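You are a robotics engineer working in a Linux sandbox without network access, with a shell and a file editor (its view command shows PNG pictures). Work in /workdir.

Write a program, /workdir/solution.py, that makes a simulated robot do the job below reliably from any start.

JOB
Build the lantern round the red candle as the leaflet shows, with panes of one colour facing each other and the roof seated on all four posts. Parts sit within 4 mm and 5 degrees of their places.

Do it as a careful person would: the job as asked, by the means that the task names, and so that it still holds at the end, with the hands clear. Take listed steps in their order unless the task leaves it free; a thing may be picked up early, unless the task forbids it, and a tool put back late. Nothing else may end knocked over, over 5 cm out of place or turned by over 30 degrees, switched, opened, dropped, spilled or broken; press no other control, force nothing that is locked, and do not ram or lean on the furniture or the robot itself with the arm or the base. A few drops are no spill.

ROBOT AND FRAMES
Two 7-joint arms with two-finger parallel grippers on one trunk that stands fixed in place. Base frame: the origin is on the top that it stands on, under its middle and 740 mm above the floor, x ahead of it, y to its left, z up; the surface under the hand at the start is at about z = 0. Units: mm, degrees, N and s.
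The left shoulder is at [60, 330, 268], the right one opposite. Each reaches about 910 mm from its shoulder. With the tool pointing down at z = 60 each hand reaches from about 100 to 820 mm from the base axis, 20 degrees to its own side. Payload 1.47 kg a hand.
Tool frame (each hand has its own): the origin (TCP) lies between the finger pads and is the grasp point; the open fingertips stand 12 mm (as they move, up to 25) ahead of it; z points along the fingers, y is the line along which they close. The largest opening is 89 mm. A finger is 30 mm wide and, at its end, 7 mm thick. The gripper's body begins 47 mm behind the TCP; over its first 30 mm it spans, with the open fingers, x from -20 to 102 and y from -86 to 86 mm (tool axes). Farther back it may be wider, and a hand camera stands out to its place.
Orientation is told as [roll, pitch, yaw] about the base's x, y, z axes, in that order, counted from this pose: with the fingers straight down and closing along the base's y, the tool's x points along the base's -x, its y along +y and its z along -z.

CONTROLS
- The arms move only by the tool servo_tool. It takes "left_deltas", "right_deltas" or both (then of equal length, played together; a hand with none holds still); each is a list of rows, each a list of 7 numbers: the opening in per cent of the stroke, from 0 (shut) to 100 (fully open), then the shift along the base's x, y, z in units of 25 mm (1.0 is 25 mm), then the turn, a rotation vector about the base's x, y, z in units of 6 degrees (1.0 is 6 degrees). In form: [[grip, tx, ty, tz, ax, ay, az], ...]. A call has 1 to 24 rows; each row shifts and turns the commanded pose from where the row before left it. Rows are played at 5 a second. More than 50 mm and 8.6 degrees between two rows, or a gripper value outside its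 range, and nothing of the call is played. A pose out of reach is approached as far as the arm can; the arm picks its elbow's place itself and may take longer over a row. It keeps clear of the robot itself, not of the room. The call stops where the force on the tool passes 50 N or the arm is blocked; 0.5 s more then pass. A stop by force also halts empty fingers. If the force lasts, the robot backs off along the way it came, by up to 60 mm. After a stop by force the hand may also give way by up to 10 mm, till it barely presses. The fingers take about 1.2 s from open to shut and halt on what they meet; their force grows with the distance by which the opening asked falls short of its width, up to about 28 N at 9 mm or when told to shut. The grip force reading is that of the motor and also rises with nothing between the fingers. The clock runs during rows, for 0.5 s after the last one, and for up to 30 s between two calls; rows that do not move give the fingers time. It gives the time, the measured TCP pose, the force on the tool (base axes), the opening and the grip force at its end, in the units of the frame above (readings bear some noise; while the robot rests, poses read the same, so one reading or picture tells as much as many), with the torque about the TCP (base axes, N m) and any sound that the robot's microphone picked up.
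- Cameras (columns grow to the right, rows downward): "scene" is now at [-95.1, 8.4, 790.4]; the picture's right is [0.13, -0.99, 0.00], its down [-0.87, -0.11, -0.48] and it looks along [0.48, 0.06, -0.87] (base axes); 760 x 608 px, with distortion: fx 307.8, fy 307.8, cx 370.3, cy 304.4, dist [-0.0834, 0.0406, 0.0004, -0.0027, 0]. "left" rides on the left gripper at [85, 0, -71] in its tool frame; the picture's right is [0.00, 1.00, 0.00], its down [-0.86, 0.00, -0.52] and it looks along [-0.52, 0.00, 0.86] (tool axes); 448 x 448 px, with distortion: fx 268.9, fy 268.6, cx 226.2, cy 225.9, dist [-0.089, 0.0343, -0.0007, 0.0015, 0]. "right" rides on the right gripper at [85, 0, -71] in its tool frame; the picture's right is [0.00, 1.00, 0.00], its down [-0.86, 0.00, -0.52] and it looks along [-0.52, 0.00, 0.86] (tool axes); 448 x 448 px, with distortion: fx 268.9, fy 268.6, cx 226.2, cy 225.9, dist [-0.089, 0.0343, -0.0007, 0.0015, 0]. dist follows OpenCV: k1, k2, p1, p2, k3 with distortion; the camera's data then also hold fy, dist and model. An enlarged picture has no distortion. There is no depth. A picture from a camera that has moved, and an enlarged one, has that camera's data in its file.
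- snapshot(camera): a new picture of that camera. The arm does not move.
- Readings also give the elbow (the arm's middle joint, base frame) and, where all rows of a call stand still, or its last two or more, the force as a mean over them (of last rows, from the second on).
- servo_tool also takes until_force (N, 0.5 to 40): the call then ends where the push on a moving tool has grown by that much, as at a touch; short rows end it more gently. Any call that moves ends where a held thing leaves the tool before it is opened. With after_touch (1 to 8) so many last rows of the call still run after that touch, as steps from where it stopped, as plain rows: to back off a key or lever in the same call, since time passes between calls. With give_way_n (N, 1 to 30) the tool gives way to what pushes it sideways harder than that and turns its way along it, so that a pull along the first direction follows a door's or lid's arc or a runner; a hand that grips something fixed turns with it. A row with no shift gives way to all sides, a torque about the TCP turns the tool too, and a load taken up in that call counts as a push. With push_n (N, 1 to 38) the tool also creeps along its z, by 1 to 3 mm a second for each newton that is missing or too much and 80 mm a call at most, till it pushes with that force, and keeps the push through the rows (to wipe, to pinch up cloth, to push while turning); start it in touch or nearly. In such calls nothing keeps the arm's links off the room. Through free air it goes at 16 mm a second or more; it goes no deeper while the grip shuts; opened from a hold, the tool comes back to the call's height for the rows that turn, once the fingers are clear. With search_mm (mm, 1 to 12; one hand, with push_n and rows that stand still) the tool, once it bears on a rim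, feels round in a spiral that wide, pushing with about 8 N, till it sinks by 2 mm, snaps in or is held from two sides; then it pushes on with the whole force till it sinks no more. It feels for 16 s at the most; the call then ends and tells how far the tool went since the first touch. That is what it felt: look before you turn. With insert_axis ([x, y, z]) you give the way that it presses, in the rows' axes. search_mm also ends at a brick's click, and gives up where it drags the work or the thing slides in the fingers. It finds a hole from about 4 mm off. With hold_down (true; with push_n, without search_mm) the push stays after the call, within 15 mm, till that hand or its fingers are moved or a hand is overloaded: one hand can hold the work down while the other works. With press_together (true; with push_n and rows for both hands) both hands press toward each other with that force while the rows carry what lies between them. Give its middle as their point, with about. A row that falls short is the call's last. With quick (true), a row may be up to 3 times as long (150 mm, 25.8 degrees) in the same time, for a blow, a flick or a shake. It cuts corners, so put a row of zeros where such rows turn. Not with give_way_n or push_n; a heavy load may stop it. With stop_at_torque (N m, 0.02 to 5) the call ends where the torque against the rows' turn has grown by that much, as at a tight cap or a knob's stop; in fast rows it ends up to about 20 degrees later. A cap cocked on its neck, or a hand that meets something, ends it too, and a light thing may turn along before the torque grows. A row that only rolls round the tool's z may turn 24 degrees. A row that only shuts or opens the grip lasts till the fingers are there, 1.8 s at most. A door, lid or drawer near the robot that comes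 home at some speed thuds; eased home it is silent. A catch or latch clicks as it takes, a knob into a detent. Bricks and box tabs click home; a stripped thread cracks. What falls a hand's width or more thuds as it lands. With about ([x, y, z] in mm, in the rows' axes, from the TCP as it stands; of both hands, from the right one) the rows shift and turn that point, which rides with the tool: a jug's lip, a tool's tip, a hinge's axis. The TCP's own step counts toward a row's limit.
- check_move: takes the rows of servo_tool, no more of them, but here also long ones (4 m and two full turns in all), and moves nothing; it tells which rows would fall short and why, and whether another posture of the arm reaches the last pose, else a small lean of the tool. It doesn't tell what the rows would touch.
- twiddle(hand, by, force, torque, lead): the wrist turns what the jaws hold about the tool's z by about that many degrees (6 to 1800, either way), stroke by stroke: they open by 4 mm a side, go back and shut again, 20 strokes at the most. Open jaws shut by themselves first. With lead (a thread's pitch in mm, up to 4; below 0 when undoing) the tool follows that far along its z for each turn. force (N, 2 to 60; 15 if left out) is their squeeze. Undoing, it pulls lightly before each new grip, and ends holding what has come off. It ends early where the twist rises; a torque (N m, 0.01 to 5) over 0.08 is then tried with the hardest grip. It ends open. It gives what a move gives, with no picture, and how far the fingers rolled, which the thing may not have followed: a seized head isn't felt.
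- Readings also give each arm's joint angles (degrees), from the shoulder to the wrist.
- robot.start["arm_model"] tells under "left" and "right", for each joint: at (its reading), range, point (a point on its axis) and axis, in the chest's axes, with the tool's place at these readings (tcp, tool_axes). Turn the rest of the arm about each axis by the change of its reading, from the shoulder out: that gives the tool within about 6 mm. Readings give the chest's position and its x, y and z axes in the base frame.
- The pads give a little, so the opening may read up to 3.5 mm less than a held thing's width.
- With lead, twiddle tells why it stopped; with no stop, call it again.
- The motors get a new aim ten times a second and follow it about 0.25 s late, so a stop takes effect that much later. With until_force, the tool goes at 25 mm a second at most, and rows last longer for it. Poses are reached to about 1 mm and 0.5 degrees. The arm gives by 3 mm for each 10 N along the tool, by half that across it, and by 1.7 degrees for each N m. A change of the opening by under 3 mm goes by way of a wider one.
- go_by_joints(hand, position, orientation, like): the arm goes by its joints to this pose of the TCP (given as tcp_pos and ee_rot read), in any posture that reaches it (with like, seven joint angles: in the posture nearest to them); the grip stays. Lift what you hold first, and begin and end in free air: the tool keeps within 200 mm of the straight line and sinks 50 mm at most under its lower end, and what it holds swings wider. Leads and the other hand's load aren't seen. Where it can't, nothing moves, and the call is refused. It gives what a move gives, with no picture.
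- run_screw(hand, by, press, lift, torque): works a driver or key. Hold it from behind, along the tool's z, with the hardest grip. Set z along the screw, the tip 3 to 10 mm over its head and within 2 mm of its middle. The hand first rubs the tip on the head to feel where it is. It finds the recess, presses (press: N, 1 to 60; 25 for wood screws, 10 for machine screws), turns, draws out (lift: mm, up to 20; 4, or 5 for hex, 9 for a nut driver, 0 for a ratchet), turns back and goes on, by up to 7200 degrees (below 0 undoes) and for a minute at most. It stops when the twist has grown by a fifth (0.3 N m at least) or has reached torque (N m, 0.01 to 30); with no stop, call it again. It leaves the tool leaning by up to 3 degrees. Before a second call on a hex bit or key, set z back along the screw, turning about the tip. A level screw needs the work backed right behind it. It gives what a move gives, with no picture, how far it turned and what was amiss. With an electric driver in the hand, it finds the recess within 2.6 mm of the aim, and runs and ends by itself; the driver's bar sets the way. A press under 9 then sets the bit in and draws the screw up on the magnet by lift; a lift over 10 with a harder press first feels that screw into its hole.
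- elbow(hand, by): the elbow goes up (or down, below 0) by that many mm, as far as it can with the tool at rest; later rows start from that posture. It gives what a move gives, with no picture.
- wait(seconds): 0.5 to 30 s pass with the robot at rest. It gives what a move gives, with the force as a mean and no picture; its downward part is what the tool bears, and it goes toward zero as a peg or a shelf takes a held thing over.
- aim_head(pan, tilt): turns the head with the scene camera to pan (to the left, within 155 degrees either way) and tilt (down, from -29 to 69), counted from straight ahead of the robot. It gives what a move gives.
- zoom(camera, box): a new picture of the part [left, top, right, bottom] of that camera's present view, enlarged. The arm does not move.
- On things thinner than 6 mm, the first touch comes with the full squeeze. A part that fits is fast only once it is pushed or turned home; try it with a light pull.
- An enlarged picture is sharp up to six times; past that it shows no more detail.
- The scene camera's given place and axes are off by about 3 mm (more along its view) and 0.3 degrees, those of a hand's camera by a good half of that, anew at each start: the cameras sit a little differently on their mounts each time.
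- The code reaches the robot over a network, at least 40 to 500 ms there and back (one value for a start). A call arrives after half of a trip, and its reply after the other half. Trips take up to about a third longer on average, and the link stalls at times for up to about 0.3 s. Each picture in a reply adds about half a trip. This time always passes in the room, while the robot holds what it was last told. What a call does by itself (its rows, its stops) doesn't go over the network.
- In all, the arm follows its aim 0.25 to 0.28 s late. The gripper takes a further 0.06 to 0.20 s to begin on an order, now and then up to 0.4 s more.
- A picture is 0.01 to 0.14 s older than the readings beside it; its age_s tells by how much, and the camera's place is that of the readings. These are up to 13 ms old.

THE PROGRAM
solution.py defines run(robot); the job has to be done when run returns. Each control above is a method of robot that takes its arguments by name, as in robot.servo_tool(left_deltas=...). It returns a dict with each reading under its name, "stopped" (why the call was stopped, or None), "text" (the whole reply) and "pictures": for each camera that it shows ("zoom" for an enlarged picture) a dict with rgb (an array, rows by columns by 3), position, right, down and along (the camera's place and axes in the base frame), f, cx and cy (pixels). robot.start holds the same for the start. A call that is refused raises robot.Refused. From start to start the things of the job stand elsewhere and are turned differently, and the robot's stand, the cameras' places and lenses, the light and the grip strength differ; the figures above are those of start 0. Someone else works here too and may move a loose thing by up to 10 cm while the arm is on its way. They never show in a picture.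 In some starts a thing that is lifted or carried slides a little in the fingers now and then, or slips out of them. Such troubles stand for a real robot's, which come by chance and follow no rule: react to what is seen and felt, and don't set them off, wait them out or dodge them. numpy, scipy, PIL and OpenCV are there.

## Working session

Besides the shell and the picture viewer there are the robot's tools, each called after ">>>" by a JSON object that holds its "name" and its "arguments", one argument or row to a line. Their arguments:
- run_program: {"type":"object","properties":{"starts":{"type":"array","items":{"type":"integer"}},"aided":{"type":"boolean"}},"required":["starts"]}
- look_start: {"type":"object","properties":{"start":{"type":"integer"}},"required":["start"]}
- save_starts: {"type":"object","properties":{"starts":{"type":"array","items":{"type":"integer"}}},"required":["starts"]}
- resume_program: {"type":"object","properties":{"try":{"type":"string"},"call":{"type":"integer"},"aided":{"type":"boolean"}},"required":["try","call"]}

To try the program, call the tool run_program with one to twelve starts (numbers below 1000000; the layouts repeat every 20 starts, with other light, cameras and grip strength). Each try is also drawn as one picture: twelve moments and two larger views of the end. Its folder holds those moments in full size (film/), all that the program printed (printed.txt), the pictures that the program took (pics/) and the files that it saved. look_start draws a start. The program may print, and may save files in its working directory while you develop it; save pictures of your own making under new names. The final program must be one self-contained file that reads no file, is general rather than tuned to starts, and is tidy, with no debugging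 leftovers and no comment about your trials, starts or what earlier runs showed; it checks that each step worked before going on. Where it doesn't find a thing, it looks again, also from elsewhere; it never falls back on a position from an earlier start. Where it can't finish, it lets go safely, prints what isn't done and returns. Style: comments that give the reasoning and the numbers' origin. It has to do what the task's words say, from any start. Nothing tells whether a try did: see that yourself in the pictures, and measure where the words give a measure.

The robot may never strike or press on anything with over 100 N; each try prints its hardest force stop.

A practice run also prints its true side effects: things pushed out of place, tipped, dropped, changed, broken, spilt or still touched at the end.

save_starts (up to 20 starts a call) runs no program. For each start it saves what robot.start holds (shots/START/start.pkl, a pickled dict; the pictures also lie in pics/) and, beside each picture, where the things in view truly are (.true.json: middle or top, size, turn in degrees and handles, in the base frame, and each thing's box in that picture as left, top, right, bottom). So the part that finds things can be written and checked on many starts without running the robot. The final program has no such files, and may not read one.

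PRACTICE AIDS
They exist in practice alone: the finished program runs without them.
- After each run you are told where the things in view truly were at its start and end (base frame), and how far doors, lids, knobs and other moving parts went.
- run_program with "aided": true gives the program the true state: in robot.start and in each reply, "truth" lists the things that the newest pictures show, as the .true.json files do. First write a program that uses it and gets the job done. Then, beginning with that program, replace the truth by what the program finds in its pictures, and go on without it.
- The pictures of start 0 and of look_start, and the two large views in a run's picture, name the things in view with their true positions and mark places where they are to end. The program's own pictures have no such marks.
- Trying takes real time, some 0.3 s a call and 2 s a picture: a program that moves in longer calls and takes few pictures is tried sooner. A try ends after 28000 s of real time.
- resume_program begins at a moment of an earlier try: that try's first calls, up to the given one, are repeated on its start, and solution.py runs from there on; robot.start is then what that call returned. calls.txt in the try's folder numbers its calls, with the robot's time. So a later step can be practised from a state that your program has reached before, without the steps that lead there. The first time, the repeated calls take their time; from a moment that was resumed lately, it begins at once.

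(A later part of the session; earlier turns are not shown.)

```bash
cd /workdir && cat src/50_bench.py
```

```text
# ----------------------------------------------------------------------------------------------
# The bench: what stands where, and how to find out.
# ----------------------------------------------------------------------------------------------

CLEAR = 185.0            # fingertips and carried parts cross at this height, over the posts
FLAT = np.array([1, 1, 0, 0, 0, 1.0])      # the pose numbers that are free on a table

# Where the parts stand in their blocks.
SLOTS = {POST: [pose([x, 0, RACK_FLOOR + POST_LENGTH]) for x in POST_HOLES],
         PANE: [pose([x, 0, RACK_FLOOR + PANE_HEIGHT], 90) for x in PANE_SLOTS]}

# Where they belong on the foot, in the leaflet's order. The grooves of each post face its
# neighbours; pane i stands between the posts i and i + 1.
PLACES = {(CANDLE, 0): pose([0, 0, FOOT_TOP - RECESS_DEPTH + CANDLE_HEIGHT]),
          **{(POST, i): pose(yaw=90 * i) @ pose([-SOCKET, -SOCKET, POST_TOP]) for i in range(4)},
          **{(PANE, i): pose(yaw=90 * i) @ pose([0, -SOCKET, FOOT_TOP + PANE_HEIGHT])
             for i in range(4)},
          (ROOF, 0): pose([0, 0, POST_TOP - ROOF_SOCKET_DEPTH + ROOF_HEIGHT])}

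# A way that an arm might go: legs are (stop, height to cross at); the note tells what it is for.
Way = namedtuple("Way", "cost arm legs note")


class Moved(Trouble):
    """Someone may have moved a thing."""

    def __init__(self, shape):
        super().__init__(f"the {NAMES[shape]} isn't where it was")
        self.shape = shape


def around(shape, T, margin):
    return np.vstack([box.corners() for box in shape.placed(T, margin)])


def standing(shape, T=np.eye(4)):
    return at_height(upright(T), LENGTH.get(shape, 0))


def stands(shape, T):
    return tilt_of(T) < 4 and abs(T[2, 3] - LENGTH[shape]) < 4


class Bench:
    def __init__(self, robot):
        self.robot = robot
        self.arms = left, right = Arm(robot, "left"), Arm(robot, "right")
        left.partner, right.partner = right, left
        self.busy = {left, right}          # the arms that aren't parked
        self.overview = None               # the head's last whole picture
        self.where = {}                    # the foot, the blocks and loose parts, as last seen
        self.stale = set()                 # those of them that may have gone from there
        self.far = 0.0                     # the kit lies short of this x, the leaflet beyond it
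        self.stock = {POST: [0, 1, 2, 3], PANE: [0, 1, 2, 3]}      # slots believed to be filled
        self.placed = {}                   # key of PLACES -> the part's pose on the foot

    @property
    def foot(self):
        return self.where[FOOT]

    def place(self, key):
        return self.foot @ PLACES[key]

    def in_rack(self, shape, slot):
        return self.where[RACKS[shape]] @ SLOTS[shape][slot]

    def built(self, arm=None, but=None):
        """Boxes for what is in the way of a look at the lantern: the parts on the foot and the
        one in the fingers. The dark foot shows through the panes, a post doesn't."""
        boxes = [box for key in self.placed if key != but and (but or key[0] is not PANE)
                 for box in key[0].placed(self.place(key), 0 if key[0] is PANE else 1)]
        if arm and arm.shape:
            boxes += arm.shape.placed(arm.part(), 0.2 if arm.shape is PANE else 1.5)
        return boxes

    def things(self, but=None):
        """All that is known to be there, as (shape, pose), but for the part at a pose."""
        things = list(self.where.items())
        things += [(shape, self.in_rack(shape, slot)) for shape, slots in self.stock.items()
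                   if RACKS[shape] in self.where for slot in slots]
        things += [(key[0], self.place(key)) for key in self.placed]
        return [(shape, T) for shape, T in things if but is None or norm(at(T) - at(but)) > 12]

    # -- room for the hands

    def obstacles(self, but=None):
        """Points all over the things, and over those parts of the robot that stay put."""
        boxes = [box for shape, T in self.things(but) for box in shape.placed(T)]
        boxes += [Box.along(arm.shoulder, arm.shoulder + 330 * Z, 42) for arm in self.arms]
        return np.vstack([box.dots() for box in [*boxes, *TRUNK, MAST]])

    def crowding(self, hand, opening, obstacles):
        """How badly a hand stands to what is around it; infinite if it would touch."""
        boxes = [*finger_boxes(opening), *HAND_BODY, HAND_CAMERA]
        corners = apply(hand, np.vstack([box.corners() for box in boxes]))
        near = obstacles[((obstacles > corners.min(0) - 20) & (obstacles < corners.max(0) + 20)).all(1)]
        room = min(box.moved(hand).distance(near).min(initial=20) for box in boxes)
        x, y, z = corners.T
        # Fingertips may be sent a little into the table: they stop at its touch.
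        if room < 1 or z[:16].min() < -4 or z[16:].min() < 3:
            return np.inf
        # The leaflet leans back behind the kit, and a wall may stand 600 mm to the right.
        beyond = max(0, (x - 0.7 * z).max() - self.far - 10, -575 - y.min())
        return 20 * max(0, 18 - room) + 3 * beyond

    def stops_at(self, arm, hand, opening, obstacles):
        """(cost, stop) for each way in which the arm may stand with its hand at a pose."""
        stops = arm.windings(hand)
        crowding = self.crowding(hand, opening, obstacles) if stops else np.inf
        return [(crowding + arm.strain(stop), stop) for stop in stops if crowding < np.inf]

    def free_spots(self, shape):
        """The few best places to stand a part on bare table: roomy, and between the arms."""
        grid = np.mgrid[150:self.far:30, -300:301:30].reshape(2, -1).T
        room = np.minimum(KDTree(self.obstacles()[:, :2]).query(grid)[0], self.far - grid[:, 0])
        room -= norm(shape.corners(np.eye(4))[:, :2]).max()
        costs = np.where(room > 8, 4 * np.maximum(0, 70 - room) + norm(grid - [300, 0]) / 2, np.inf)
        spots = []
        while len(spots) < 4 and costs.min() < np.inf:
            best = grid[costs.argmin()]
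            spots.append((costs.min(), standing(shape, pose([*best, 0]))))
            costs[norm(grid - best) < 80] = np.inf
        return spots

    # -- the arms' turns

    def cruise(self, arm):
        """The height at which the TCP crosses the table."""
        hang = norm(arm.tip() - at(arm.pose)) if arm.shape else 25
        return hang + CLEAR + (50 if (ROOF, 0) in self.placed else 0)

    def park(self, arm):
        """Out at its own side, clear of the other arm and of the head's view."""
        home = pose([330, 450 * arm.sign, 390])
        easy = arm.easy_yaw(home)
        yaws = [np.clip(arm.yaw, easy - reach, easy + reach) for reach in (120, 60, 0)]
        stops = next(filter(None, (arm.route((Stop(home @ pose(yaw=yaw), yaw), 330))
                                   for yaw in yaws)), None)
        if stops is None:
            raise Trouble(f"the {arm.side} arm finds no way aside")
        arm.move(*stops)
        self.busy.discard(arm)

    def use(self, arm):
        if arm.partner in self.busy:
            self.park(arm.partner)

    def go(self, arm, stops):
        self.busy.add(arm)
        arm.move(*stops)

    def choose(self, ways, together=False):
        """The cheapest of the ways that its arm can go, and the stops along it; else None twice.
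        Where a stop fails, those like it are likely to fail too, and get dearer."""
        def marks(stop):
            return np.r_[at(stop.pose) / 50, stop.yaw / 40, stop.pose[:2, 2] / 0.2]

        costs = np.array([way.cost for way in ways] + [np.inf])
        for _ in range(20):
            if costs.min() == np.inf:
                break
            way = ways[costs.argmin()]
            if not together:
                self.use(way.arm)
            stops = way.arm.route(*way.legs)
            if stops:
                return way, stops
            leg = -1 if len(way.legs) == 1 or way.arm.route(*way.legs[:-1]) else -2
            unlike = np.array([norm(marks(other.legs[leg][0]) - marks(way.legs[leg][0]))
                               if other.arm is way.arm else np.inf for other in ways])
            costs[:-1] += np.where(unlike < 0.1, np.inf, 200 * np.exp(-unlike ** 2))
        return None, None

    def watch(self, T, height, ahead, yaws=range(0, 360, 30), arms=None):
        """Takes a hand `ahead` mm past a place, so that its camera is nearly over it. Gives the
        arm. `yaws` are the hand's turns to choose from."""
        ways = []
        for arm, yaw in itertools.product(arms or self.arms, yaws):
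            hand = pose(at(T) * [1, 1, 0], yaw) @ pose([ahead, 0, height])
            eye = at(hand @ arm.camera)
            # The trunk or an arm's own column may stand between the camera and the place.
            hidden = any(box.hides(eye, at(T)[None]).any()
                         for box in [MAST, *TRUNK, arm.limbs()[0], arm.partner.limbs()[0]])
            ways += [Way(arm.strain(stop, arm.yaw) + abs(arm.bearing(T)[1] - 380) / 4
                         + 25 * (arm not in self.busy) + 100 * (not arm.calibrated) + 500 * hidden,
                         arm, [(stop, self.cruise(arm))], None) for stop in arm.windings(hand)]
        way, stops = self.choose(ways)
        if way is None:
            raise Trouble(f"no hand can get over {at(T).round()}")
        self.go(way.arm, stops)
        return way.arm

    # -- finding things

    def scene(self, points=None):
        """A picture from the head, enlarged to the points."""
        blockers = self.arms[0].robot_boxes()
        if points is None:
            picture = self.robot.snapshot(camera="scene")["pictures"]["scene"]
            self.overview = View(picture, blockers=blockers)
            return self.overview
        picture = self.robot.zoom(camera="scene", box=self.overview.box_round(points))
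        return View(picture["pictures"]["zoom"], blockers=blockers, white=self.overview.white)

    def lookouts(self):
        """Ways to take a picture of the table: from the head, turned this way and that, then
        from the hands, place by place."""
        for arm in self.arms:
            self.use(arm)
        yield self.scene
        # The head sits behind its axis, so a pan shifts the viewpoint as well.
        for pan in (35.0, -35.0, 0.0):
            self.robot.aim_head(pan=pan, tilt=62.0)
            yield self.scene
        for arm in self.arms:
            for x, y in ((300, 480), (380, 260), (300, 60), (150, 170), (480, 450), (480, 60)):
                try:
                    self.watch(pose([x, y * arm.sign, 0]), 400, -20, arms=[arm])
                except Trouble:
                    continue
                yield arm.look

    def recognise(self, shape, view, look):
        """Notes where the thing is, if it stands on the table in this view."""
        last = self.where.get(shape)
        for rough in spot(view, shape, standing(shape), least=0.25)[:3]:
            blockers = [box.moved(rough @ inv(last)) for box in self.built()] \
                if shape is FOOT and self.placed else []
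            found = fit(shape, rough, [look(around(shape, rough, 15))], (3, 3, 3, 0.3, 0.3, 3),
                        blockers)
            # One block passes for the other with a support of up to 0.6.
            if found.support > (0.68 if shape in RACKS.values() else 0.6) and found.count > 60:
                T = standing(shape, found.pose)
                self.where[shape] = T if last is None else nearest_alike(T, last, shape.period)
                self.stale.discard(shape)
                if shape not in LENGTH:
                    self.far = max(self.far, shape.corners(T)[:, 0].max())
                return True
        return False

    def locate(self, shape):
        """Where a thing stands on the table; it is looked for if that isn't known."""
        if shape in self.stale or shape not in self.where:
            if not any(self.recognise(shape, look(), look) for look in self.lookouts()):
                raise Trouble(f"the {NAMES[shape]} is nowhere to be seen")
        return self.where[shape]

    def refresh(self, arm, shape, spread=3.0, views=()):
        """A close look at a thing on the table from where the hand is, unless it is hidden."""
        guess = self.where[shape]
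        views = [arm.look(around(shape, guess, 3 * spread)), *views]
        found = fit(shape, guess, views, FLAT * spread, self.built(arm) if shape is FOOT else [])
        if found.count > 40:
            if found.support < 0.42:
                raise Moved(shape)
            self.where[shape] = found.pose
        return self.where[shape]

    def calibrate(self, arm):
        """Sights the foot from several sides and two heights, to learn how the camera sits. An arm
        that can't get round the foot goes without, and only fetches."""
        self.use(arm)
        easy = arm.easy_yaw(self.foot)
        sightings, misses = [], 0
        for yaw, offset in ((-85, (10, 40, 300)), (-85, (-20, -35, 210)), (0, (40, 35, 210)),
                            (0, (-40, -40, 300)), (85, (60, -30, 300)), (85, (0, 35, 210)),
                            (130, (40, 0, 260)), (45, (70, 0, 240)), (-45, (70, 0, 280)),
                            (-130, (40, 0, 230))):
            yaw = easy + yaw * arm.sign
            goal = Stop(pose(at(self.foot), yaw) @ pose(offset), yaw)
            stops = arm.route((goal, self.cruise(arm))) if len(sightings) < 6 else None
            if stops is None:
                continue
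            self.go(arm, stops)
            if not sightings:
                arm.white = arm.look().table_colour()
            view = arm.look(around(FOOT, self.foot, 18))
            first = fit(FOOT, self.foot, [view], (6, 6, 2, 0.3, 0.3, 3), self.built())
            found = fit(FOOT, first.pose, [view], (2, 2, 2, 1, 1, 1), self.built())
            if found.count > 180 and found.support > 0.7:
                self.where[FOOT] = standing(FOOT, found.pose)
                sightings.append((view, found))
            elif found.count > 180 and (misses := misses + 1) > 2:
                raise Moved(FOOT)
        if len(sightings) >= 3:
            mount, foot, misfit = calibrate(sightings, self.foot)
            if misfit > 8:
                raise Moved(FOOT)
            arm.mount, arm.calibrated, self.where[FOOT] = mount, True, foot

    # -- posts and panes

    def sight_post(self, arm, guess, spread, blockers=()):
        """The pose of a post whose top faces the hand, grooves and all, or None."""
        view = arm.look(apply(guess, CORNERS * (12 + 2 * spread)))
        found = fit(POST, guess, [view], (spread, spread, 0.5, 0.5, 0.5, 2), blockers)
        return groove_turn(found.pose, [view], blockers) if found.support > 0.5 else None

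    def measure_post(self, arm, corner):
        """Where the top of a post in the lantern is: it can lean in its socket."""
        key = POST, corner % 4
        view = arm.look(apply(self.place(key), CORNERS * 16))
        found = max((fit(POST, self.place(key), [view], (s, s, 0.3, 0.4 * s, 0.4 * s, 1.5),
                         self.built(arm, key)) for s in (1, 2.5)), key=lambda f: round(f.support * 6))
        if found.support < 0.45:
            raise Trouble("a post isn't standing in its socket")
        self.placed[key] = inv(self.foot) @ found.pose
        return found.pose

    def read_panes(self, arm):
        """The colour of each pane in the block, by slot. From over the block's middle no pane
        covers another."""
        poses = [self.in_rack(PANE, slot) for slot in range(4)]
        view = arm.look(np.vstack([around(PANE, T, 8) for T in poses]))
        block = PANE_RACK.placed(self.where[PANE_RACK], -0.3)
        colours = {}
        for slot, T in enumerate(poses):
            # A pane leans by 2 degrees either way; halfway up, its face shows whichever it is.
            support = max(fit(PANE, T @ pose(-109 * Z) @ turn(X, lean) @ pose(109 * Z), [view],
                              (1, 0.5, 0.3, 0.3, 0.3, 0.5), block).support for lean in (-2, 2))
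            _, tint, _ = view.tint_at(apply(T, np.linspace([-32, 0, -53], [32, 0, -53], 17)))
            _, _, light = view.tint_at(apply(T, np.linspace([-32, 0, -98], [32, 0, -98], 17)))
            # An empty slot is under 0.25 times as bright as the table, a filled one over 0.37.
            # Amber has a saturation over 0.28, frosted under 0.11.
            if support > 0.4 and light > 0.3:
                colours[slot] = "amber" if tint > 0.18 else "frosted"
        return colours

    # -- parts that have fallen

    def scout(self, near):
        """Pictures of the table within 200 mm of a place, from as many of four sides as can be."""
        place = pose(near * [1, 1, 0])
        for arm in self.arms:
            arm.opening = STROKE
        arm = self.watch(place, 380, -45)
        region = apply(place, np.c_[circle(200), np.zeros(48)])
        views = [arm.look(region)]
        easy = arm.easy_yaw(place)
        for yaw in sorted(easy + wrap(arm.yaw + np.array([90, 180, 270]) - easy)):
            try:
                views.append(self.watch(place, 380, -45, [yaw], [arm]).look(region))
            except Trouble:
                continue
        return views

    def find_stray(self, shape, near):
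        return False
```

```bash
cd /workdir && sed -n 1,300p src/60_build.py
```

```text
# ----------------------------------------------------------------------------------------------
# The job.
# ----------------------------------------------------------------------------------------------

# A way to take a part: the hand's pose in the part's frame, the opening before, and the width
# between the pads.
Grip = namedtuple("Grip", "hand opening width")


def top_grips(depth, opening, width, turns, leans, rise=0.0):
    """With the TCP `depth` below the top. A leaning hand turns about the middle of its pads."""
    return [Grip(pose((rise * abs(lean) - depth - 14) * Z, yaw) @ turn(Y, lean) @ pose(14 * Z),
                 opening, width)
            for yaw in range(0, 360, turns) for lean in {*leans, *(-n for n in leans)}]


def side_grips(yaws, downs, out, opening, width):
    """Square to the part's length, with its top left free and the camera at the other end."""
    return [Grip(pose(-down * Z, yaw) @ turn(Y, -90) @ pose(out * Z), opening, width)
            for yaw in yaws for down in downs]


# Each grip is as deep as the things around it allow. A post or a pane that lies is taken from the
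# side and handed to the other hand; a flat pane by its edges, with the fingertips on the table.
TOP_GRIPS = {CANDLE: top_grips(8, 74, 50, 30, (0, 15, 30, 50)),
             POST: top_grips(16, 38, 18, 90, (0, 15, 30)),
             PANE: top_grips(6, 22, 3, 180, (0, 15, 30)),
             ROOF: top_grips(-0.5, 52, 28, 30, (0, 12, 22), rise=0.26)}
SIDE_GRIPS = {POST: side_grips((0, 90, 180, 270), (95, 115, 135), 18, 34, 18),
              PANE: side_grips((90, 270), (78, 100), 8, STROKE, PANE_WIDTH)
              + side_grips((0, 180), (85, 105), 38, 18, 3)}

HOVER = 85.0             # from this far back along the fingers, the hand takes its first close look

# How a part is put in: the height of the rim that it has to pass, an offset at which it is sure to
# land on that rim, and its play to either side.
Entry = namedtuple("Entry", "rim aside play")
ENTRIES = {CANDLE: Entry(FOOT_TOP, 9 * X, (0.9, 0.9)), POST: Entry(FOOT_TOP, 12 * X, (0.7, 0.7)),
           PANE: Entry(POST_TOP, -5 * Y, (1.4, 0.6)), ROOF: Entry(POST_TOP, 7 * X, (1.2, 1.2))}


def squared(shape, hold):
    """A part's pose in the hand once the pads have closed: they centre it between them and lay
    their faces on it, but leave it as it was along them."""
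    across = unit(hold[1, :3] * [1, 1, 0])
    T = swing(hold[:3, :3] @ (across.round() if shape in RACKS else across), Y) @ hold
    if shape is CANDLE:
        T = nearest_alike(T, np.eye(4), shape.period)
    return shifted(T, -Y * T[1, 3])


def meeting(giver):
    """The pose of a hand that offers a part: leaning by 45 degrees, as the other will."""
    return pose([310, 40 * giver.sign, 380], -90 * giver.sign) @ turn(Y, -45)


class Search:
    """Where a hole may be, given the touches that missed it. Offsets are along the hole's sides;
    `play` is the room to either side."""

    def __init__(self, play, doubt):
        self.play = np.array(play, float)
        self.grid = np.moveaxis(np.mgrid[-4:4.01:0.1, -4:4.01:0.1], 0, -1)
        # Sightings are good to half a millimetre as a rule, now and then to one or two.
        self.belief = sum(share / s ** 2 * np.exp(-0.5 * (norm(self.grid) / s / doubt) ** 2)
                          for share, s in ((0.7, 0.45), (0.3, 1.2)))

    def goes_in(self, offset, blur):
        return (0.5 + 0.5 * np.tanh((self.play - abs(self.grid - offset)) / blur)).prod(-1)

    def missed(self, offset):
        self.belief *= 1 - 0.9 * self.goes_in(offset, 0.2)

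    def best(self):
        kernel = self.goes_in(np.zeros(2), 0.45)
        chance = cv2.filter2D(self.belief, -1, kernel, borderType=cv2.BORDER_CONSTANT)
        return self.grid.reshape(-1, 2)[chance.argmax()]


class Builder(Bench):
    def __init__(self, robot):
        super().__init__(robot)
        self.surveyed = False
        self.colours = {}                  # key of a placed pane -> its colour
        self.lost = {}                     # a part that has got away -> near where it did

    # -- what comes next

    def next_part(self):
        return next((key[0] for key in PLACES if key not in self.placed), None)

    def next_colour(self):
        return "amber" if list(self.colours.values()).count("amber") < 2 else "frosted"

    def targets(self, shape):
        """The places that the next part may go to, as (key, pose), in all the turns that fit."""
        keys = [key for key in PLACES if key[0] is shape and key not in self.placed]
        if shape is PANE:
            keys = [(PANE, (side + 2) % 4) for (_, side), colour in self.colours.items()
                    if colour == self.next_colour()] or keys
        period = {CANDLE: 30, POST: 360}.get(shape, shape.period)
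        return [(key, self.place(key) @ pose(yaw=yaw))
                for key in keys for yaw in range(0, 360, period)]

    # -- taking

    def plan(self, shape, source):
        """How to take a part: such that it can go straight into the lantern; else such that it can
        be handed over; else such that it can be stood somewhere handier."""
        obstacles = self.obstacles(but=source)
        targets, spots = self.targets(shape), self.free_spots(shape)
        sources = [source]
        if shape in RACKS and tilt_of(source) > 10:        # either end of these may be the top
            sources.append(source @ pose(-LENGTH[shape] * Z) @ turn(X, 180))

        def to_lantern(arm, grip):
            return [(0, T @ grip.hand) for _, T in targets
                    if arm.calibrated and tilt_of(grip.hand) < 35]

        def to_partner(arm, grip):
            return [(300 * (not arm.partner.calibrated), meeting(arm))]

        def to_table(arm, grip):
            return [(cost, T @ pose(yaw=yaw) @ grip.hand)
                    for cost, T in spots for yaw in (0, 120, 240)]

        for grips, onward in ((TOP_GRIPS, to_lantern), (SIDE_GRIPS, to_partner),
                              (TOP_GRIPS, to_table)):
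            ways = []
            for arm, T, grip in itertools.product(self.arms, sources, grips.get(shape, [])):
                picks = self.stops_at(arm, T @ grip.hand, grip.opening, obstacles)
                hover = T @ grip.hand @ pose(HOVER * Z)
                if not picks or self.crowding(hover, grip.opening, obstacles) == np.inf:
                    continue
                height = CLEAR + norm(apply(inv(grip.hand), -LENGTH[shape] * Z))
                drops = [(extra + cost, stop) for extra, hand in onward(arm, grip)
                         for cost, stop in self.stops_at(arm, hand, grip.opening, obstacles)]
                ways += [Way(a + b + 0.15 * abs(drop.yaw - pick.yaw) + 25 * (arm not in self.busy), arm,
                             [(Stop(hover, pick.yaw), self.cruise(arm)), (pick, 0), (drop, height)],
                             (T, grip))
                         for (a, pick), (b, drop) in itertools.product(picks, drops)]
            way, _ = self.choose(ways)
            if way:
                return way
        raise Trouble(f"no arm can take the {NAMES[shape]} from where it is")

    def grasp(self, arm, shape, source, grip, stop, height, sight):
        """Grips the part at `source`, coming along the fingers. `sight` looks at it from where the
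        hand is, and betters a guess of its pose."""
        def hand_at(back):
            return nearest_alike(part, source, shape.period) @ grip.hand @ pose(back * Z)

        part = source
        stops = arm.route((Stop(hand_at(HOVER), stop.yaw), height))
        if stops is None:
            raise Trouble(f"the {arm.side} arm finds no way to the {NAMES[shape]}")
        arm.opening = grip.opening
        self.go(arm, stops)
        part = sight(arm, part)
        arm.move(hand_at(48), stride=15)
        part = sight(arm, part)
        if grip.opening - grip.width < 10:
            arm.move(hand_at(14), stride=SLOW)
            arm.shift_to(at(hand_at(9)), stride=2)
        if arm.feel_to(at(hand_at(7)), force=4, stride=4):
            raise Trouble(f"the fingers met something on the way to the {NAMES[shape]}")
        arm.feel_to(at(hand_at(0)), force=3, stride=2)
        arm.grip(0)
        if not max(grip.width - 3.5, 1.2) < arm.width < grip.width + 1.5:
            width = arm.width
            arm.grip(grip.opening)
            raise Trouble(f"the fingers closed to {width} mm, not on the {NAMES[shape]}")
        arm.shape, arm.held_width, arm.free_width = shape, arm.width, grip.opening
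        arm.hold = squared(shape, inv(arm.pose) @ part)

    def take(self, shape, source, sight):
        way = self.plan(shape, source)
        self.grasp(way.arm, shape, *way.note, *way.legs[0], sight)
        self.where.pop(shape, None)
        if RACKS.get(shape) in self.where:
            self.stock[shape] = [slot for slot in self.stock[shape]
                                 if apart(self.in_rack(shape, slot), source) > 12]
        way.arm.shift_to(at(way.arm.pose) + Z * 32, stride=5)

    def sight_loose(self, arm, shape, guess, blockers):
        """A close look at a part in any pose. A post's grooves are read if its top shows."""
        if shape is POST and guess[:3, 2] @ arm.pose[:3, 2] > 0.8:
            seen = self.sight_post(arm, guess, 2, blockers)
        else:
            found = fit(shape, guess, [arm.look(around(shape, guess, 10))],
                        (1.5, 1.5, 1.5, 0.7, 0.7, 0.7), blockers)
            seen = found.pose if found.support > 0.4 else None
        if seen is None:
            raise Moved(shape)
        return seen

    def fetch_loose(self, shape):
        source = self.locate(shape)
        if shape not in RACKS and stands(shape, source):
            self.take(shape, source, lambda arm, _: self.refresh(arm, shape, 5))
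        else:
            blockers = [box for other, T in self.things(but=source) if other is not PANE
                        for box in other.placed(T, -0.5)]
            self.take(shape, source, lambda arm, T: self.sight_loose(arm, shape, T, blockers))

    def fetch_post(self):
        """Takes a post from its block. False if there is none."""
        self.locate(POST_RACK)
        for slot in sorted(range(4), key=lambda slot: slot not in self.stock[POST]):
            arm = self.watch(self.in_rack(POST, slot), 260, 45)
            self.refresh(arm, POST_RACK, 5)
            source = self.sight_post(arm, self.in_rack(POST, slot), 2)
            if source is not None:
                break
        else:
            return False

        def sight(arm, _):
            seen = self.sight_post(arm, source, 2.5)
            if seen is None or abs(wrap(yaw_of(seen) - yaw_of(source))) > 20:
                raise Moved(POST_RACK)
            return upright(seen)

        self.take(POST, upright(source), sight)
        return True

    def fetch_pane(self):
        """Takes a pane of the colour that is due from its block. False if there is none."""
        rack = self.locate(PANE_RACK)
        arm = self.watch(rack, 200, 15, yaws=yaw_of(rack) + np.array([-90, 90]))
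        self.refresh(arm, PANE_RACK, 5)
        colours = self.read_panes(arm)
        self.stock[PANE] = list(colours)
        slot = next((slot for slot in colours if colours[slot] == self.next_colour()), None)
        if slot is not None:
            self.take(PANE, self.in_rack(PANE, slot),
                      lambda arm, _: self.refresh(arm, PANE_RACK) @ SLOTS[PANE][slot])
        return slot is not None

    def fetch(self, shape):
        """Takes the next part, from wherever it is."""
        if shape in self.lost and self.find_stray(shape, self.lost.pop(shape)):
            self.stale.discard(shape)
        if shape in self.where or shape not in RACKS:
            self.fetch_loose(shape)
        elif not (self.fetch_post() if shape is POST else self.fetch_pane()):
            raise Trouble(f"no fitting {NAMES[shape]} to be made out in its block")

    # -- passing on

    def carry(self, arm, targets):
        """Carries the held part over one of the targets (cost, pose, note) that the arm can reach.
        Gives its note, or None."""
        obstacles = self.obstacles()
        way, stops = self.choose([
            Way(extra + cost + 0.15 * abs(stop.yaw - arm.yaw), arm, [(stop, self.cruise(arm))], note)
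            for extra, T, note in targets
            for cost, stop in self.stops_at(arm, T @ inv(arm.hold), arm.free_width, obstacles)])
        if way is None:
            return None
        self.go(arm, stops[:-1] if stops[-1].pose[2, 3] < self.cruise(arm) else stops)
        return way.note

    def hand_over(self, giver):
        """The other hand takes a part that is held from the side by its top."""
        taker, shape = giver.partner, giver.shape
        if not self.carry(giver, [(0, meeting(giver) @ giver.hold, True)]):
            raise Trouble(f"the {giver.side} arm can't offer the {NAMES[shape]}")
        self.check_hold(giver)
        part = giver.part()
        way, _ = self.choose([Way(taker.strain(stop, taker.yaw), taker, [(stop, 460)], grip)
                              for grip in TOP_GRIPS[shape] if tilt_of(grip.hand) < 1
                              for stop in taker.windings(part @ grip.hand)], together=True)
        if way is None:
            raise Trouble(f"the {taker.side} arm can't take the {NAMES[shape]} over")
        self.grasp(taker, shape, part, way.note, *way.legs[0],
                   lambda arm, T: self.sight_loose(arm, shape, T, []))
        self.let_go(giver)
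        self.park(giver)

    def stow(self, arm):
        """Puts the held part on a free spot of the table. One that can't stand there is lowered
        aslant till it touches, and then lies."""
        shape = arm.shape
        lies = shape is PANE or tilt_of(arm.hold) > 60
        attitude = arm.hold if tilt_of(arm.hold) > 60 else turn(X, 45 * lies)
        rests = [(cost, pose(at(T), yaw) @ step(np.r_[0, 0, 0, unstep(attitude)[3:]]))
                 for cost, T in self.free_spots(shape) for yaw in range(0, 360, 30)]
        rests = [(cost, shifted(T, Z * (8 * lies - shape.corners(T)[:, 2].min()))) for cost, T in rests]
        rest = self.carry(arm, [(cost, T, T) for cost, T in rests])
        if rest is None:
            raise Trouble(f"the {arm.side} arm finds no place for the {NAMES[shape]}")
        arm.move(shifted(rest, 35 * Z) @ inv(arm.hold))
        self.check_hold(arm)
        self.align(arm, shifted(rest, 22 * Z))
        self.lower(arm)
        if lies:
            self.lost[shape] = at(rest)
        else:
            self.where[shape] = standing(shape, arm.part())
```

```bash
cd /workdir && sed -n 300,600p src/60_build.py
```

```text
            self.where[shape] = standing(shape, arm.part())
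        self.let_go(arm)

    def lower(self, arm):
        """Straight down, till the held part rests on something."""
        arm.feel_to(at(arm.pose) - Z * (arm.lowest() + 15), force=2.5, stride=1.7)

    def let_go(self, arm):
        arm.grip(arm.free_width)
        arm.draw_back(55)

    # -- putting in

    def feel_rim(self, arm, place):
        """Touches the rim beside its place with the held part, and stops just over the place. The
        camera looks along the part and can't tell well how far it has slid; the touch can."""
        rim, aside, _ = ENTRIES[arm.shape]
        over = at_height(nearest_alike(place, arm.part(), arm.shape.period), rim + LENGTH[arm.shape])
        arm.move(shifted(over, place[:3, :3] @ aside + 28 * Z) @ inv(arm.hold))
        if not arm.feel_to(at(arm.pose) - 40 * Z, force=2.5, stride=1.7):
            raise Trouble(f"the {NAMES[arm.shape]} met nothing where it should have")
        arm.hold = inv(arm.pose) @ shifted(arm.part(), Z * (rim - arm.lowest()))
        across = (at(place) - arm.tip()) * [1, 1, 0]
        arm.move(shifted(arm.pose, 7 * Z), shifted(arm.pose, across + 7 * Z), stride=SLOW)

    def check_hold(self, arm, felt=False):
        """Measures how the part sits in the fingers now. Gives the pictures."""
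        shape, part = arm.shape, arm.part()
        end = -LENGTH[shape]
        spots = {POST: [([-22, -18, 12], [22, 18, -35]), ([-25, -25, end + 35], [25, 25, end - 15])],
                 PANE: [([-52, -9, 6], [52, 9, -25]), ([-50, -9, end + 30], [-32, 9, end - 12])]}
        facing = nearest_alike(part, arm.pose, 90)
        views = [arm.look(apply(facing, Box.between(*spot).corners()))
                 for spot in spots.get(shape, []) if felt] or [arm.look(around(shape, part, 10))]
        # A part can slide and swing between the pads, but hardly across them. Its height may be
        # known by touch, unless it is wide and touched with one corner.
        axes = abs(arm.hold[:3, :3].T)
        spread = np.r_[axes @ [1.5, 0.8, 1.0], axes @ [0.5, 1.5, {ROOF: 3, CANDLE: 0}.get(shape, 0.3)]]
        if felt and shape in (CANDLE, POST):
            spread[2] = 0.1
        best = Fit(part, 0.3, 0, None)
        for angle, along in itertools.product((0, -4, 4, -8, 8), (0, -4, 4)):
            found = fit(shape, arm.pose @ step([along, 0, 0, 0, angle, 0]) @ arm.hold, views, spread)
            if found.support > best.support + 0.05:
                best = found
            if best.support > 0.65:
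                break
        arm.hold = inv(arm.pose) @ best.pose
        return views

    def align(self, arm, goal):
        """Turns the hand till the part is turned as `goal`, and there."""
        for _ in range(4):
            if norm(unstep(inv(arm.part()) @ goal)[3:]) < 0.4:
                break
            arm.move(goal @ inv(arm.hold), stride=SLOW)

    def enter(self, arm, tip, hole, doubt, forces=(2.5, 8), depth=4.0):
        """Gets the point `tip` of the held part `depth` mm into the hole at the pose `hole`. The
        arm scatters as much as the fit has play. A firmer push gets a near miss over the edge;
        else the part is lifted and tried again, where the misses so far point to."""
        search = Search(ENTRIES[arm.shape].play, doubt)

        def hand_for(offset, z):
            return at(arm.pose) + apply(hole, [*offset, z]) - apply(arm.part(), tip)

        for _ in range(round(5 * doubt)):
            offset = search.best()
            arm.shift_to(hand_for(offset, 2.5), stride=3)
            for force in forces:
                arm.feel_to(hand_for(offset, -depth - 0.3 * force), force=force, stride=1)
                reached = apply(inv(hole) @ arm.part(), tip)
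                if reached[2] < 1 - depth:
                    return True
                if reached[2] > 2:
                    return False
            search.missed(reached[:2])
            arm.shift_to(arm.aim + Z * 3, stride=3)
        return False

    def thread(self, arm, key, doubt):
        """Starts the candle, a post or the roof into its place. Gives that place, or None."""
        shape, goal = arm.shape, self.place(key)
        if shape is ROOF:
            middle = np.mean([at(self.placed[POST, corner]) for corner in range(4)], 0)
            goal = goal @ pose(middle * [1, 1, 0])
        goal = nearest_alike(goal, arm.part(), shape.period)
        hole = at_height(goal, ENTRIES[shape].rim)
        self.align(arm, shifted(hole, Z * (LENGTH[shape] + 7)))
        return goal if self.enter(arm, -LENGTH[shape] * Z, hole, doubt) else None

    def thread_pane(self, arm, key, doubt):
        """Gets both lower corners of the held pane into their grooves. It is held aslant, so that
        one corner enters first; that post then gives way, which makes room for the other. Gives
        the pose at which to let go: lower down, a pane that is held a millimetre off would lever
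        its posts apart."""
        ends = [apply(self.measure_post(arm, key[1]), GROOVE_FLOOR * X),
                apply(self.measure_post(arm, key[1] + 1), GROOVE_FLOOR * Y)]
        if (ends[1] - ends[0]) @ arm.part()[:3, 0] < 0:
            ends.reverse()
        along = ends[1] - ends[0]
        yaw = np.degrees(np.arctan2(along[1], along[0]))
        holes = [pose([*end[:2], POST_TOP], yaw) @ pose(x * X) for end, x in zip(ends, (1.6, -1.8))]
        tips = [np.array([x * PANE_WIDTH / 2, 0, -PANE_HEIGHT]) for x in (-1, 1)]
        self.align(arm, holes[0] @ pose(7 * Z) @ turn(Y, -5) @ pose(-tips[0]))
        # A firm push on one corner would twist the pane in the fingers.
        if not all(self.enter(arm, tip, hole, doubt, forces=(1.8,)) for tip, hole in zip(tips, holes)):
            return None
        goal = pose((ends[0] + ends[1]) / 2, yaw)
        self.align(arm, at_height(goal, POST_TOP - 12 + PANE_HEIGHT))
        return at_height(goal, FOOT_TOP + 23 + PANE_HEIGHT)

    def set_down(self, arm, goal):
        """Lowers a part that has entered its place to the goal. False if it sticks."""
        def hand_for(z):
            return at(arm.pose) + apply(goal, Z * (z - LENGTH[arm.shape])) - arm.tip()

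        for force in (4, 7, 10):
            if arm.pose[2, 3] > hand_for(12)[2]:
                arm.feel_to(hand_for(8), force=force + 1, stride=4)
            arm.feel_to(hand_for(-2 - 0.3 * force), force=force, stride=1)
            high = arm.pose[2, 3] - hand_for(0)[2]
            if high < 2:
                return True
            arm.shift_to(hand_for(high + 2), stride=2)
        return False

    def pat(self, arm, place):
        """Presses a pane home with the shut fingertips. True if they meet it where they should."""
        arm.grip(0)
        for force in (2.5, 8):
            tip = apply(arm.pose, -tip_length(0) * Z)
            goal = at(arm.pose) + [*(at(place) - tip)[:2], place[2, 3] - arm.lowest()]
            if force < 5:
                arm.shift_to(goal + 28 * Z, stride=SLOW)
            arm.feel_to(goal - 5 * Z, force=force, stride=1.5)
            high = arm.lowest() - place[2, 3]
            if high < 2:
                break
        arm.shift_to(arm.aim + 20 * Z, stride=SLOW)
        arm.opening = 60
        arm.shift_to(arm.aim + 55 * Z)
        return abs(high) < 2.5

    def is_seated(self, arm, key):
        """Checks a part that has been let go in its place."""
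        shape, place = key[0], self.place(key)
        if shape is PANE:
            return self.pat(arm, place) and all(
                apart(self.measure_post(arm, key[1] + i), self.place((POST, (key[1] + i) % 4))) < 2.5
                for i in (0, 1))
        blockers = self.built(but=key) + FOOT.placed(self.foot, -0.5)
        found = fit(shape, place, [arm.look(around(shape, place, 8))],
                    (1, 1, 1, 0.5, 0.5, shape is not CANDLE), blockers)
        if shape is POST:
            seen = self.sight_post(arm, found.pose, 1)
            if seen is not None and abs(yaw_of(inv(place) @ seen)) > 20:
                return False
        return found.support > 0.5 and norm(at(found.pose) - at(place)) < 3.5

    def install(self, arm, key):
        """Puts the part that the hand holds over its place into the lantern."""
        shape = arm.shape
        self.refresh(arm, FOOT)
        for doubt in (1, 1.3, 1.8, 2.4):
            self.feel_rim(arm, self.place(key))
            self.refresh(arm, FOOT, 2, self.check_hold(arm, felt=True))
            goal = (self.thread_pane if shape is PANE else self.thread)(arm, key, doubt)
            if goal is not None and self.set_down(arm, goal):
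                break
            arm.shift_to(at(arm.pose) + Z * (ENTRIES[shape].rim + 20 - arm.lowest()), stride=SLOW)
        else:
            raise Trouble(f"the {NAMES[shape]} doesn't go into its place")
        self.let_go(arm)
        self.lost[shape] = at(self.place(key))
        if not self.is_seated(arm, key):
            raise Trouble(f"the {NAMES[shape]} doesn't sit as it should")
        del self.lost[shape]
        if shape is PANE:
            self.colours[key] = self.next_colour()
        self.placed[key] = PLACES[key]

    def pass_on(self, arm):
        """Takes the held part a step on: into the lantern if this hand can, else toward a hand
        or a grip that can."""
        if tilt_of(arm.hold) > 60:
            return self.hand_over(arm)
        self.locate(FOOT)
        direct = arm.calibrated and tilt_of(arm.hold) < 40
        key = self.carry(arm, [(0, T, key) for key, T in self.targets(arm.shape) if direct])
        return self.install(arm, key) if key else self.stow(arm)

    # -- the whole job

    def survey(self):
        self.locate(FOOT)
        kit = (POST_RACK, PANE_RACK, CANDLE, ROOF)
        for shape in kit:
            if shape not in self.where:
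                self.recognise(shape, self.overview, self.scene)
        for shape in kit:
            self.locate(shape)
        for arm in self.arms[::-1]:
            if not arm.calibrated:
                self.calibrate(arm)
        if not any(arm.calibrated for arm in self.arms):
            raise Trouble("no hand can get a good look at the foot")
        self.surveyed = True

    def inspect(self):
        """Measures the four posts, for the roof has to meet them all."""
        arm = self.watch(self.locate(FOOT), 270, 10, yaws=yaw_of(self.foot) + np.arange(0, 360, 90))
        self.refresh(arm, FOOT)
        for corner in range(4):
            self.measure_post(arm, corner)

    def holder(self):
        return next((arm for arm in self.arms if arm.shape), None)

    def advance(self):
        """Does the next step."""
        if not self.surveyed:
            self.survey()
        elif self.holder():
            self.pass_on(self.holder())
        else:
            if self.next_part() is ROOF and ROOF not in self.lost:
                self.inspect()
            self.fetch(self.next_part())

    def back_off(self):
        """Out of whatever the hands are in: back along the fingers, and up."""
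        for arm in sorted(self.busy, key=lambda arm: bool(arm.shape)):
            if not arm.shape and tilt_of(arm.pose) > 5:
                arm.draw_back(50)
            if arm.pose[2, 3] < self.cruise(arm):
                arm.shift_to(at(at_height(arm.pose, self.cruise(arm))), stride=10)

    def attempt(self, action, *arguments):
        """Runs a step; what goes wrong in it is noted for the next. True if nothing did."""
        try:
            action(*arguments)
            return True
        except (Trouble, self.robot.Refused) as trouble:
            print(f"Trouble: {trouble}.")
            if isinstance(trouble, Slipped):
                self.lost[trouble.shape] = trouble.place
            elif isinstance(trouble, Moved):
                shape = trouble.shape
                if shape in LENGTH and shape in self.where and \
                        (shape in RACKS or not stands(shape, self.where[shape])):
                    self.lost[shape] = at(self.where.pop(shape))
                else:
                    self.stale.add(shape)
            return False

    def build(self):
        # A part takes two steps, or some six if it has to be picked up again and handed over.
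        steps = most = 0
        while self.next_part() and steps < 16:
            if not self.attempt(self.advance):
                self.attempt(self.back_off)
            steps = 0 if len(self.placed) > most else steps + 1
            most = max(most, len(self.placed))

    def finish(self):
        """Leaves the hands empty and out of the way, and tells what isn't done."""
        if self.holder() and not self.attempt(self.stow, self.holder()) and self.holder():
            self.attempt(self.lower, self.holder())
            self.attempt(self.let_go, self.holder())
        self.attempt(self.back_off)
        for arm in list(self.busy):
            self.attempt(self.park, arm)
        missing = [NAMES[key[0]] for key in PLACES if key not in self.placed]
        print("Not in place: " + ", ".join(missing) + "." if missing else "The lantern is built.")


def run(robot):
    builder = Builder(robot)
    try:
        builder.build()
    finally:
        builder.finish()
```

```bash
cd /workdir && cat dev/hooks.py dev/drops.py dev/lib.py dev/ed.py dev/build.sh dev/t_show.py; ls runs | tail -40
```

```text
# ======== dev hooks ========
import traceback as _tb, sys as _sys, pickle as _pk
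np.set_printoptions(precision=2, suppress=True, linewidth=200)
_G = {'t': 0, 'n': 0, 'truth': None}
def _log(*a): print('[%3d %5.0f]' % (_G['n'], _G['t']), *a)
class _Spy:
    def __init__(s, r): s.r = r; s.start = r.start; s.Refused = r.Refused
    def __getattr__(s, name):
        f = getattr(s.r, name)
        def g(**k):
            r = f(**k); _G['n'] += 1; _G['t'] = r.get('t', _G['t']); _G['truth'] = r.get('truth')
            for p in r.get('pictures', {}).values(): _G['p'] = _G.get('p', 0) + 1; p['index'] = _G['p']
            if name == 'check_move' and 'fall short' in r['text']: _log('  chk', r['text'][:170].replace('hand would fall short', '').replace('(1 is at the shoulder)', ''))
            if r.get('stopped') and 'as much as was asked' not in r['stopped']: _log('STOP', r['stopped'][:120])
            if name == 'servo_tool': _G['text'] = r['text']
            for l in r.get('text', '').split('\n'):
                if 'sound' in l or 'heard' in l or 'thud' in l: _log('SOUND', l)
            return r
        return g
_fit0 = fit
_FITS = []
_vi = View.__init__
def _view_init(s, picture, mount=np.eye(4), blockers=(), white=None):
    _vi(s, picture, mount, blockers, white); s.rec = (picture.get('index'), mount, [tuple(b) for b in blockers], s.white)
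View.__init__ = _view_init
_NM = {**NAMES}
def fit(shape, guess, views, spread, blockers=()):
    r = _fit0(shape, guess, views, spread, blockers)
    who = _sys._getframe(1).f_code.co_name
    _FITS.append((_G['n'], who, _NM.get(shape), guess, [v.rec for v in views], spread, [tuple(b) for b in blockers], tuple(r)))
    _log('  fit', who, _NM.get(shape, '?'), 's%.2f n%d' % (r.support, r.count), 'd', unstep(inv(guess) @ r.pose), 'at', at(r.pose).round(1), '%.1f' % yaw_of(r.pose))
    try:
        ims = []
        for v in views:
            im = np.ascontiguousarray(v.rgb.clip(0, 255).astype(np.uint8)[:, :, ::-1]); e = Edges(shape, r.pose, v, blockers, np.zeros(6))
            if e.count:
                off, _, cl = e.nearest(1.2)
                for p, o, c, s in zip(e.pixel, off, cl, e.scale):
                    cv2.circle(im, tuple(int(round(x)) for x in p), 1, (0, 255, 0) if abs(o) < .7 + .12 * s and c > .25 else (255, 0, 255), -1)
            ims.append(cv2.resize(im, (448 * im.shape[1] // im.shape[0], 448)))
        _G['k'] = _G.get('k', 0) + 1
        cv2.imwrite('fit_%03d_%03d_%s_%s.jpg' % (_G['n'], _G['k'], who, _NM.get(shape, 'x').replace(' ', '')), np.hstack(ims), [cv2.IMWRITE_JPEG_QUALITY, 80])
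    except Exception: _tb.print_exc()
    return r
_cal0 = calibrate
def calibrate(s, f):
    r = _cal0(s, f); _log('CAL', len(s), unstep(r[0]), at(r[1]), '%.2f misfit %.1f' % (yaw_of(r[1]), r[2])); return r
_miss0 = Search.missed
def _missed(s, o): _log('  miss', o, 'z %.2f' % _sys._getframe(1).f_locals['reached'][2], 'aim', _sys._getframe(1).f_locals['offset']); _miss0(s, o)
Search.missed = _missed
def _wrap(cls, name, after=None):
    if not hasattr(cls, name): return
    f = getattr(cls, name)
    def g(s, *a, **k):
        if after is None: _log('>>', name, *[x for x in a if isinstance(x, (str, int, list))])
        r = f(s, *a, **k)
        if after: after(s, r, *a, **k)
        return r
    setattr(cls, name, g)
for _n in ('fetch_loose','fetch_post','fetch_pane','install','inspect','back_off','stow','hand_over','find_stray','park'): _wrap(Builder, _n)
_wrap(Builder, 'enter', lambda s, r, arm, tip, hole, *a, **k: _log('  enter', r, apply(inv(hole) @ arm.part(), tip), 'F', arm.force))
_wrap(Builder, 'check_hold', lambda s, r, arm, *a, **k: _log('  hold', unstep(arm.hold @ pose(yaw=-90 * round(yaw_of(arm.hold) / 90))), 'w', arm.width))
_wrap(Builder, 'plan', lambda s, r, *a, **k: _log('  plan', r.arm.side, 'cost %.0f' % r.cost, [(at(l[0].pose).round(), round(l[0].yaw), 'tilt %.0f' % tilt_of(l[0].pose)) for l in r.legs]))
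_wrap(Builder, 'is_seated', lambda s, r, *a, **k: _log('  seated', r))
_ft = Arm.feel_to
def _feel(s, position, *a, **k):
    r = _ft(s, position, *a, **k)
    if _sys._getframe(1).f_code.co_name in ('pat', 'lower', 'grasp'): _log('  feel', _sys._getframe(1).f_code.co_name, r, 'lowest %.2f' % s.lowest(), 'off', at(s.pose) - position, 'F', s.force)
    return r
Arm.feel_to = _feel
_wrap(Builder, 'read_panes', lambda s, r, *a, **k: _log('  panes', r))
_wrap(Builder, 'set_down', lambda s, r, arm, goal, **k: _log('  set_down', r, apply(inv(goal), arm.tip()) + Z * LENGTH[arm.shape], 'F', arm.force))
_wrap(Builder, 'feel_rim', lambda s, r, arm, *a, **k: _log('  felt', at(arm.hold)))
_mv = Arm.move
def _move(s, *g, **k):
    try: return _mv(s, *g, **k)
    except Slipped: _log('  SLIP at', at(s.pose), 'w', s.width); raise
    except Trouble:
        last = g[-1].pose if isinstance(g[-1], Stop) else g[-1]
        _log('  SHORT', at(s.pose), at(last), repr(_G['text'][:900])); raise
Arm.move = _move
_lg = Builder.let_go
def _letgo(s, arm, *a, **k):
    if arm.shape: _log('  let go', _NM[arm.shape], 'top at', at(arm.part()), 'on foot', at(inv(s.foot) @ arm.part()), 'tilt %.1f' % tilt_of(arm.part()), 'F', arm.force)
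    return _lg(s, arm, *a, **k)
Builder.let_go = _letgo
_run0 = run
def run(robot):
    import io, contextlib
    buf = io.StringIO()
    try:
        with contextlib.redirect_stdout(buf):
            try: _run0(_Spy(robot))
            except Exception: print(_tb.format_exc()[-900:])
            _log('END')
    finally:
        _pk.dump(_FITS, open('fits.pkl', 'wb'))
        open('log.txt', 'w').write(buf.getvalue())
        L = buf.getvalue().split('\n')
        print('\n'.join([l[:150] for l in L if not l.startswith('[') or any(w in l for w in ('SOUND', 'END'))][-6:]))

def _run0(robot):
    b = Builder(robot); b.survey()
    rng = np.random.default_rng(int(abs(robot.start['left_contact_force'][0] * 1000 + robot.start['left_tcp_pos'][0] * 77)))
    out = []
    for shape in (POST, PANE, CANDLE, ROOF):
        try:
            b.fetch(shape); arm = b.holder()
            up = rng.uniform(70, 135); side = rng.normal(size=3) * [2, 2, 0]
            far = rng.random() < 0.3
            if far:
                arm.shift_to(at(at_height(arm.pose, b.cruise(arm))))
                side = unit((at(b.foot) - at(arm.pose)) * [1, 1, 0]) * rng.uniform(20, 130); up = 0
            arm.shift_to(at(arm.pose) + Z * up + side)
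            near = at(arm.pose)
            if shape is CANDLE and rng.random() < 0.7: arm.move(arm.pose @ turn(Y, rng.uniform(10, 35)))
            arm.grip(arm.free_width)
        except Slipped as s: near = s.place; _log('REAL SLIP')
        except Trouble as t: _log('trouble', t); b.back_off(); continue
        b.back_off()
        views = b.scout(near)
        truth = _G['truth']
        out.append((_NM[shape], near, [v.rec for v in views], [(_NM[s], T) for s, T in b.things()], b.far, truth))
        _pk.dump(out, open('drops.pkl', 'wb'))
import glob,json,pickle,cv2,numpy as np,sys
np.set_printoptions(precision=2,suppress=True,linewidth=170)
src=''.join(open(f).read() for f in sorted(glob.glob('/workdir/src/[1-9]*.py')))
open('/workdir/dev/_all.py','w').write(src)
sys.path.insert(0,'/workdir/dev')
from _all import *
import _all as S
def pic(f):
    c=json.load(open(f[:-4]+'.json'));c['rgb']=cv2.imread(f)[:,:,::-1].copy();return c
def draw(view,shape,T,blockers=(),im=None,k=2):
    if im is None: im=cv2.resize(view.rgb.clip(0,255).astype(np.uint8)[:,:,::-1],None,fx=k,fy=k,interpolation=cv2.INTER_CUBIC)
    e=Edges(shape,T,view,blockers,np.zeros(6))
    if e.count:
        off,_,cl=e.nearest(1.2)
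        for p,o,c,s in zip(e.pixel,off,cl,e.scale):
            cv2.circle(im,tuple(int(round(x)) for x in ((p+.5)*k-.5)),1,(0,255,0) if abs(o)<.7+.12*s and c>.25 else (255,0,255),-1)
    return im
SH={v:k for k,v in NAMES.items()}
def fits(run):
    R='/workdir/runs/'+run+'/'
    files=[f for f in sorted(glob.glob(R+'pics/*.png'),key=lambda f:int(f.split('/')[-1].split('_')[0])) if not f.split('/')[-1].startswith('000_')]
    for n,who,name,guess,recs,spread,bl,res in pickle.load(open(R+'fits.pkl','rb')):
        mk=lambda recs=recs:[View(pic(files[i-1]),m,[Box(*b) for b in own],w) for i,m,own,w in recs]
        yield dict(n=n,who=who,name=name,shape=SH.get(name),guess=guess,views=mk,spread=spread,bl=[Box(*b) for b in bl],res=Fit(*res))
def drops(run='019'):
    for R in sorted(glob.glob(f'/workdir/runs/{run}_start*'),key=lambda s:int(s.split('start')[-1])):
        files=[f for f in sorted(glob.glob(R+'/pics/*.png'),key=lambda f:int(f.split('/')[-1].split('_')[0])) if not f.split('/')[-1].startswith('000_')]
        try: D=pickle.load(open(R+'/drops.pkl','rb'))
        except OSError: continue
        for name,near,recs,things,far,truth in D:
            yield dict(start=int(R.split('start')[-1]),name=name,shape=SH[name],near=near,things=[(SH[n],T) for n,T in things],far=far,truth=truth,
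                       views=lambda recs=recs,files=files:[View(pic(files[i-1]),m,[Box(*b) for b in own],w) for i,m,own,w in recs])
def sub(f,a,b,n=1):
    f={'G':'src/10_geometry.py','P':'src/20_parts.py','V':'src/30_vision.py','A':'src/40_arm.py','N':'src/50_bench.py','B':'src/60_build.py','H':'dev/hooks.py'}.get(f,f)
    f='/workdir/'+f
    s=open(f).read(); assert s.count(a)>=1,(f,a); assert n==0 or s.count(a)==1,('many',f,a); open(f,'w').write(s.replace(a,b))
def between(f,a,b,new):
    """replace from the start of a up to the start of b"""
    f={'G':'src/10_geometry.py','P':'src/20_parts.py','V':'src/30_vision.py','A':'src/40_arm.py','N':'src/50_bench.py','B':'src/60_build.py','H':'dev/hooks.py'}.get(f,f)
    f='/workdir/'+f
    s=open(f).read(); i=s.index(a); j=s.index(b,i+len(a)) if b else len(s); open(f,'w').write(s[:i]+new+s[j:])
#!/bin/bash
cd /workdir; cat src/[0-9]*.py > solution.py
if [ "$1" = dev ]; then cat dev/hooks.py >> solution.py; fi
if [ -n "$2" ]; then cat $2 >> solution.py; fi
python3 -m py_compile solution.py && wc -l solution.py
from lib import *
name=sys.argv[1]; k=int(sys.argv[2]) if len(sys.argv)>2 else 0
ims=[]
for d in drops():
    if d['name']!=name: continue
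    v=d['views'](); im=v[k%len(v)].rgb.clip(0,255).astype(np.uint8)[:,:,::-1].copy()
    cv2.putText(im,'%d (%d)'%(d['start'],len(v)),(5,20),0,.6,(0,255,255),1); ims.append(cv2.resize(im,(336,336),interpolation=cv2.INTER_AREA))
while len(ims)%5: ims.append(ims[0]*0)
cv2.imwrite('/tmp/m_%s.png'%name,np.vstack([np.hstack(ims[i:i+5]) for i in range(0,len(ims),5)]))
014_start6
014_start7
014_start8
015_start10
015_start2
015_start3
015_start6
015_start7
015_start9
016_start2
016_start6
016_start9
017_start0
017_start1
017_start12
017_start14
017_start15
017_start17
017_start18
017_start19
017_start3
017_start4
017_start5
017_start7
018_start1
018_start14
018_start17
018_start19
018_start4
018_start7
019_start0
019_start10
019_start11
019_start12
019_start2
019_start3
019_start5
019_start6
019_start8
019_start9
```

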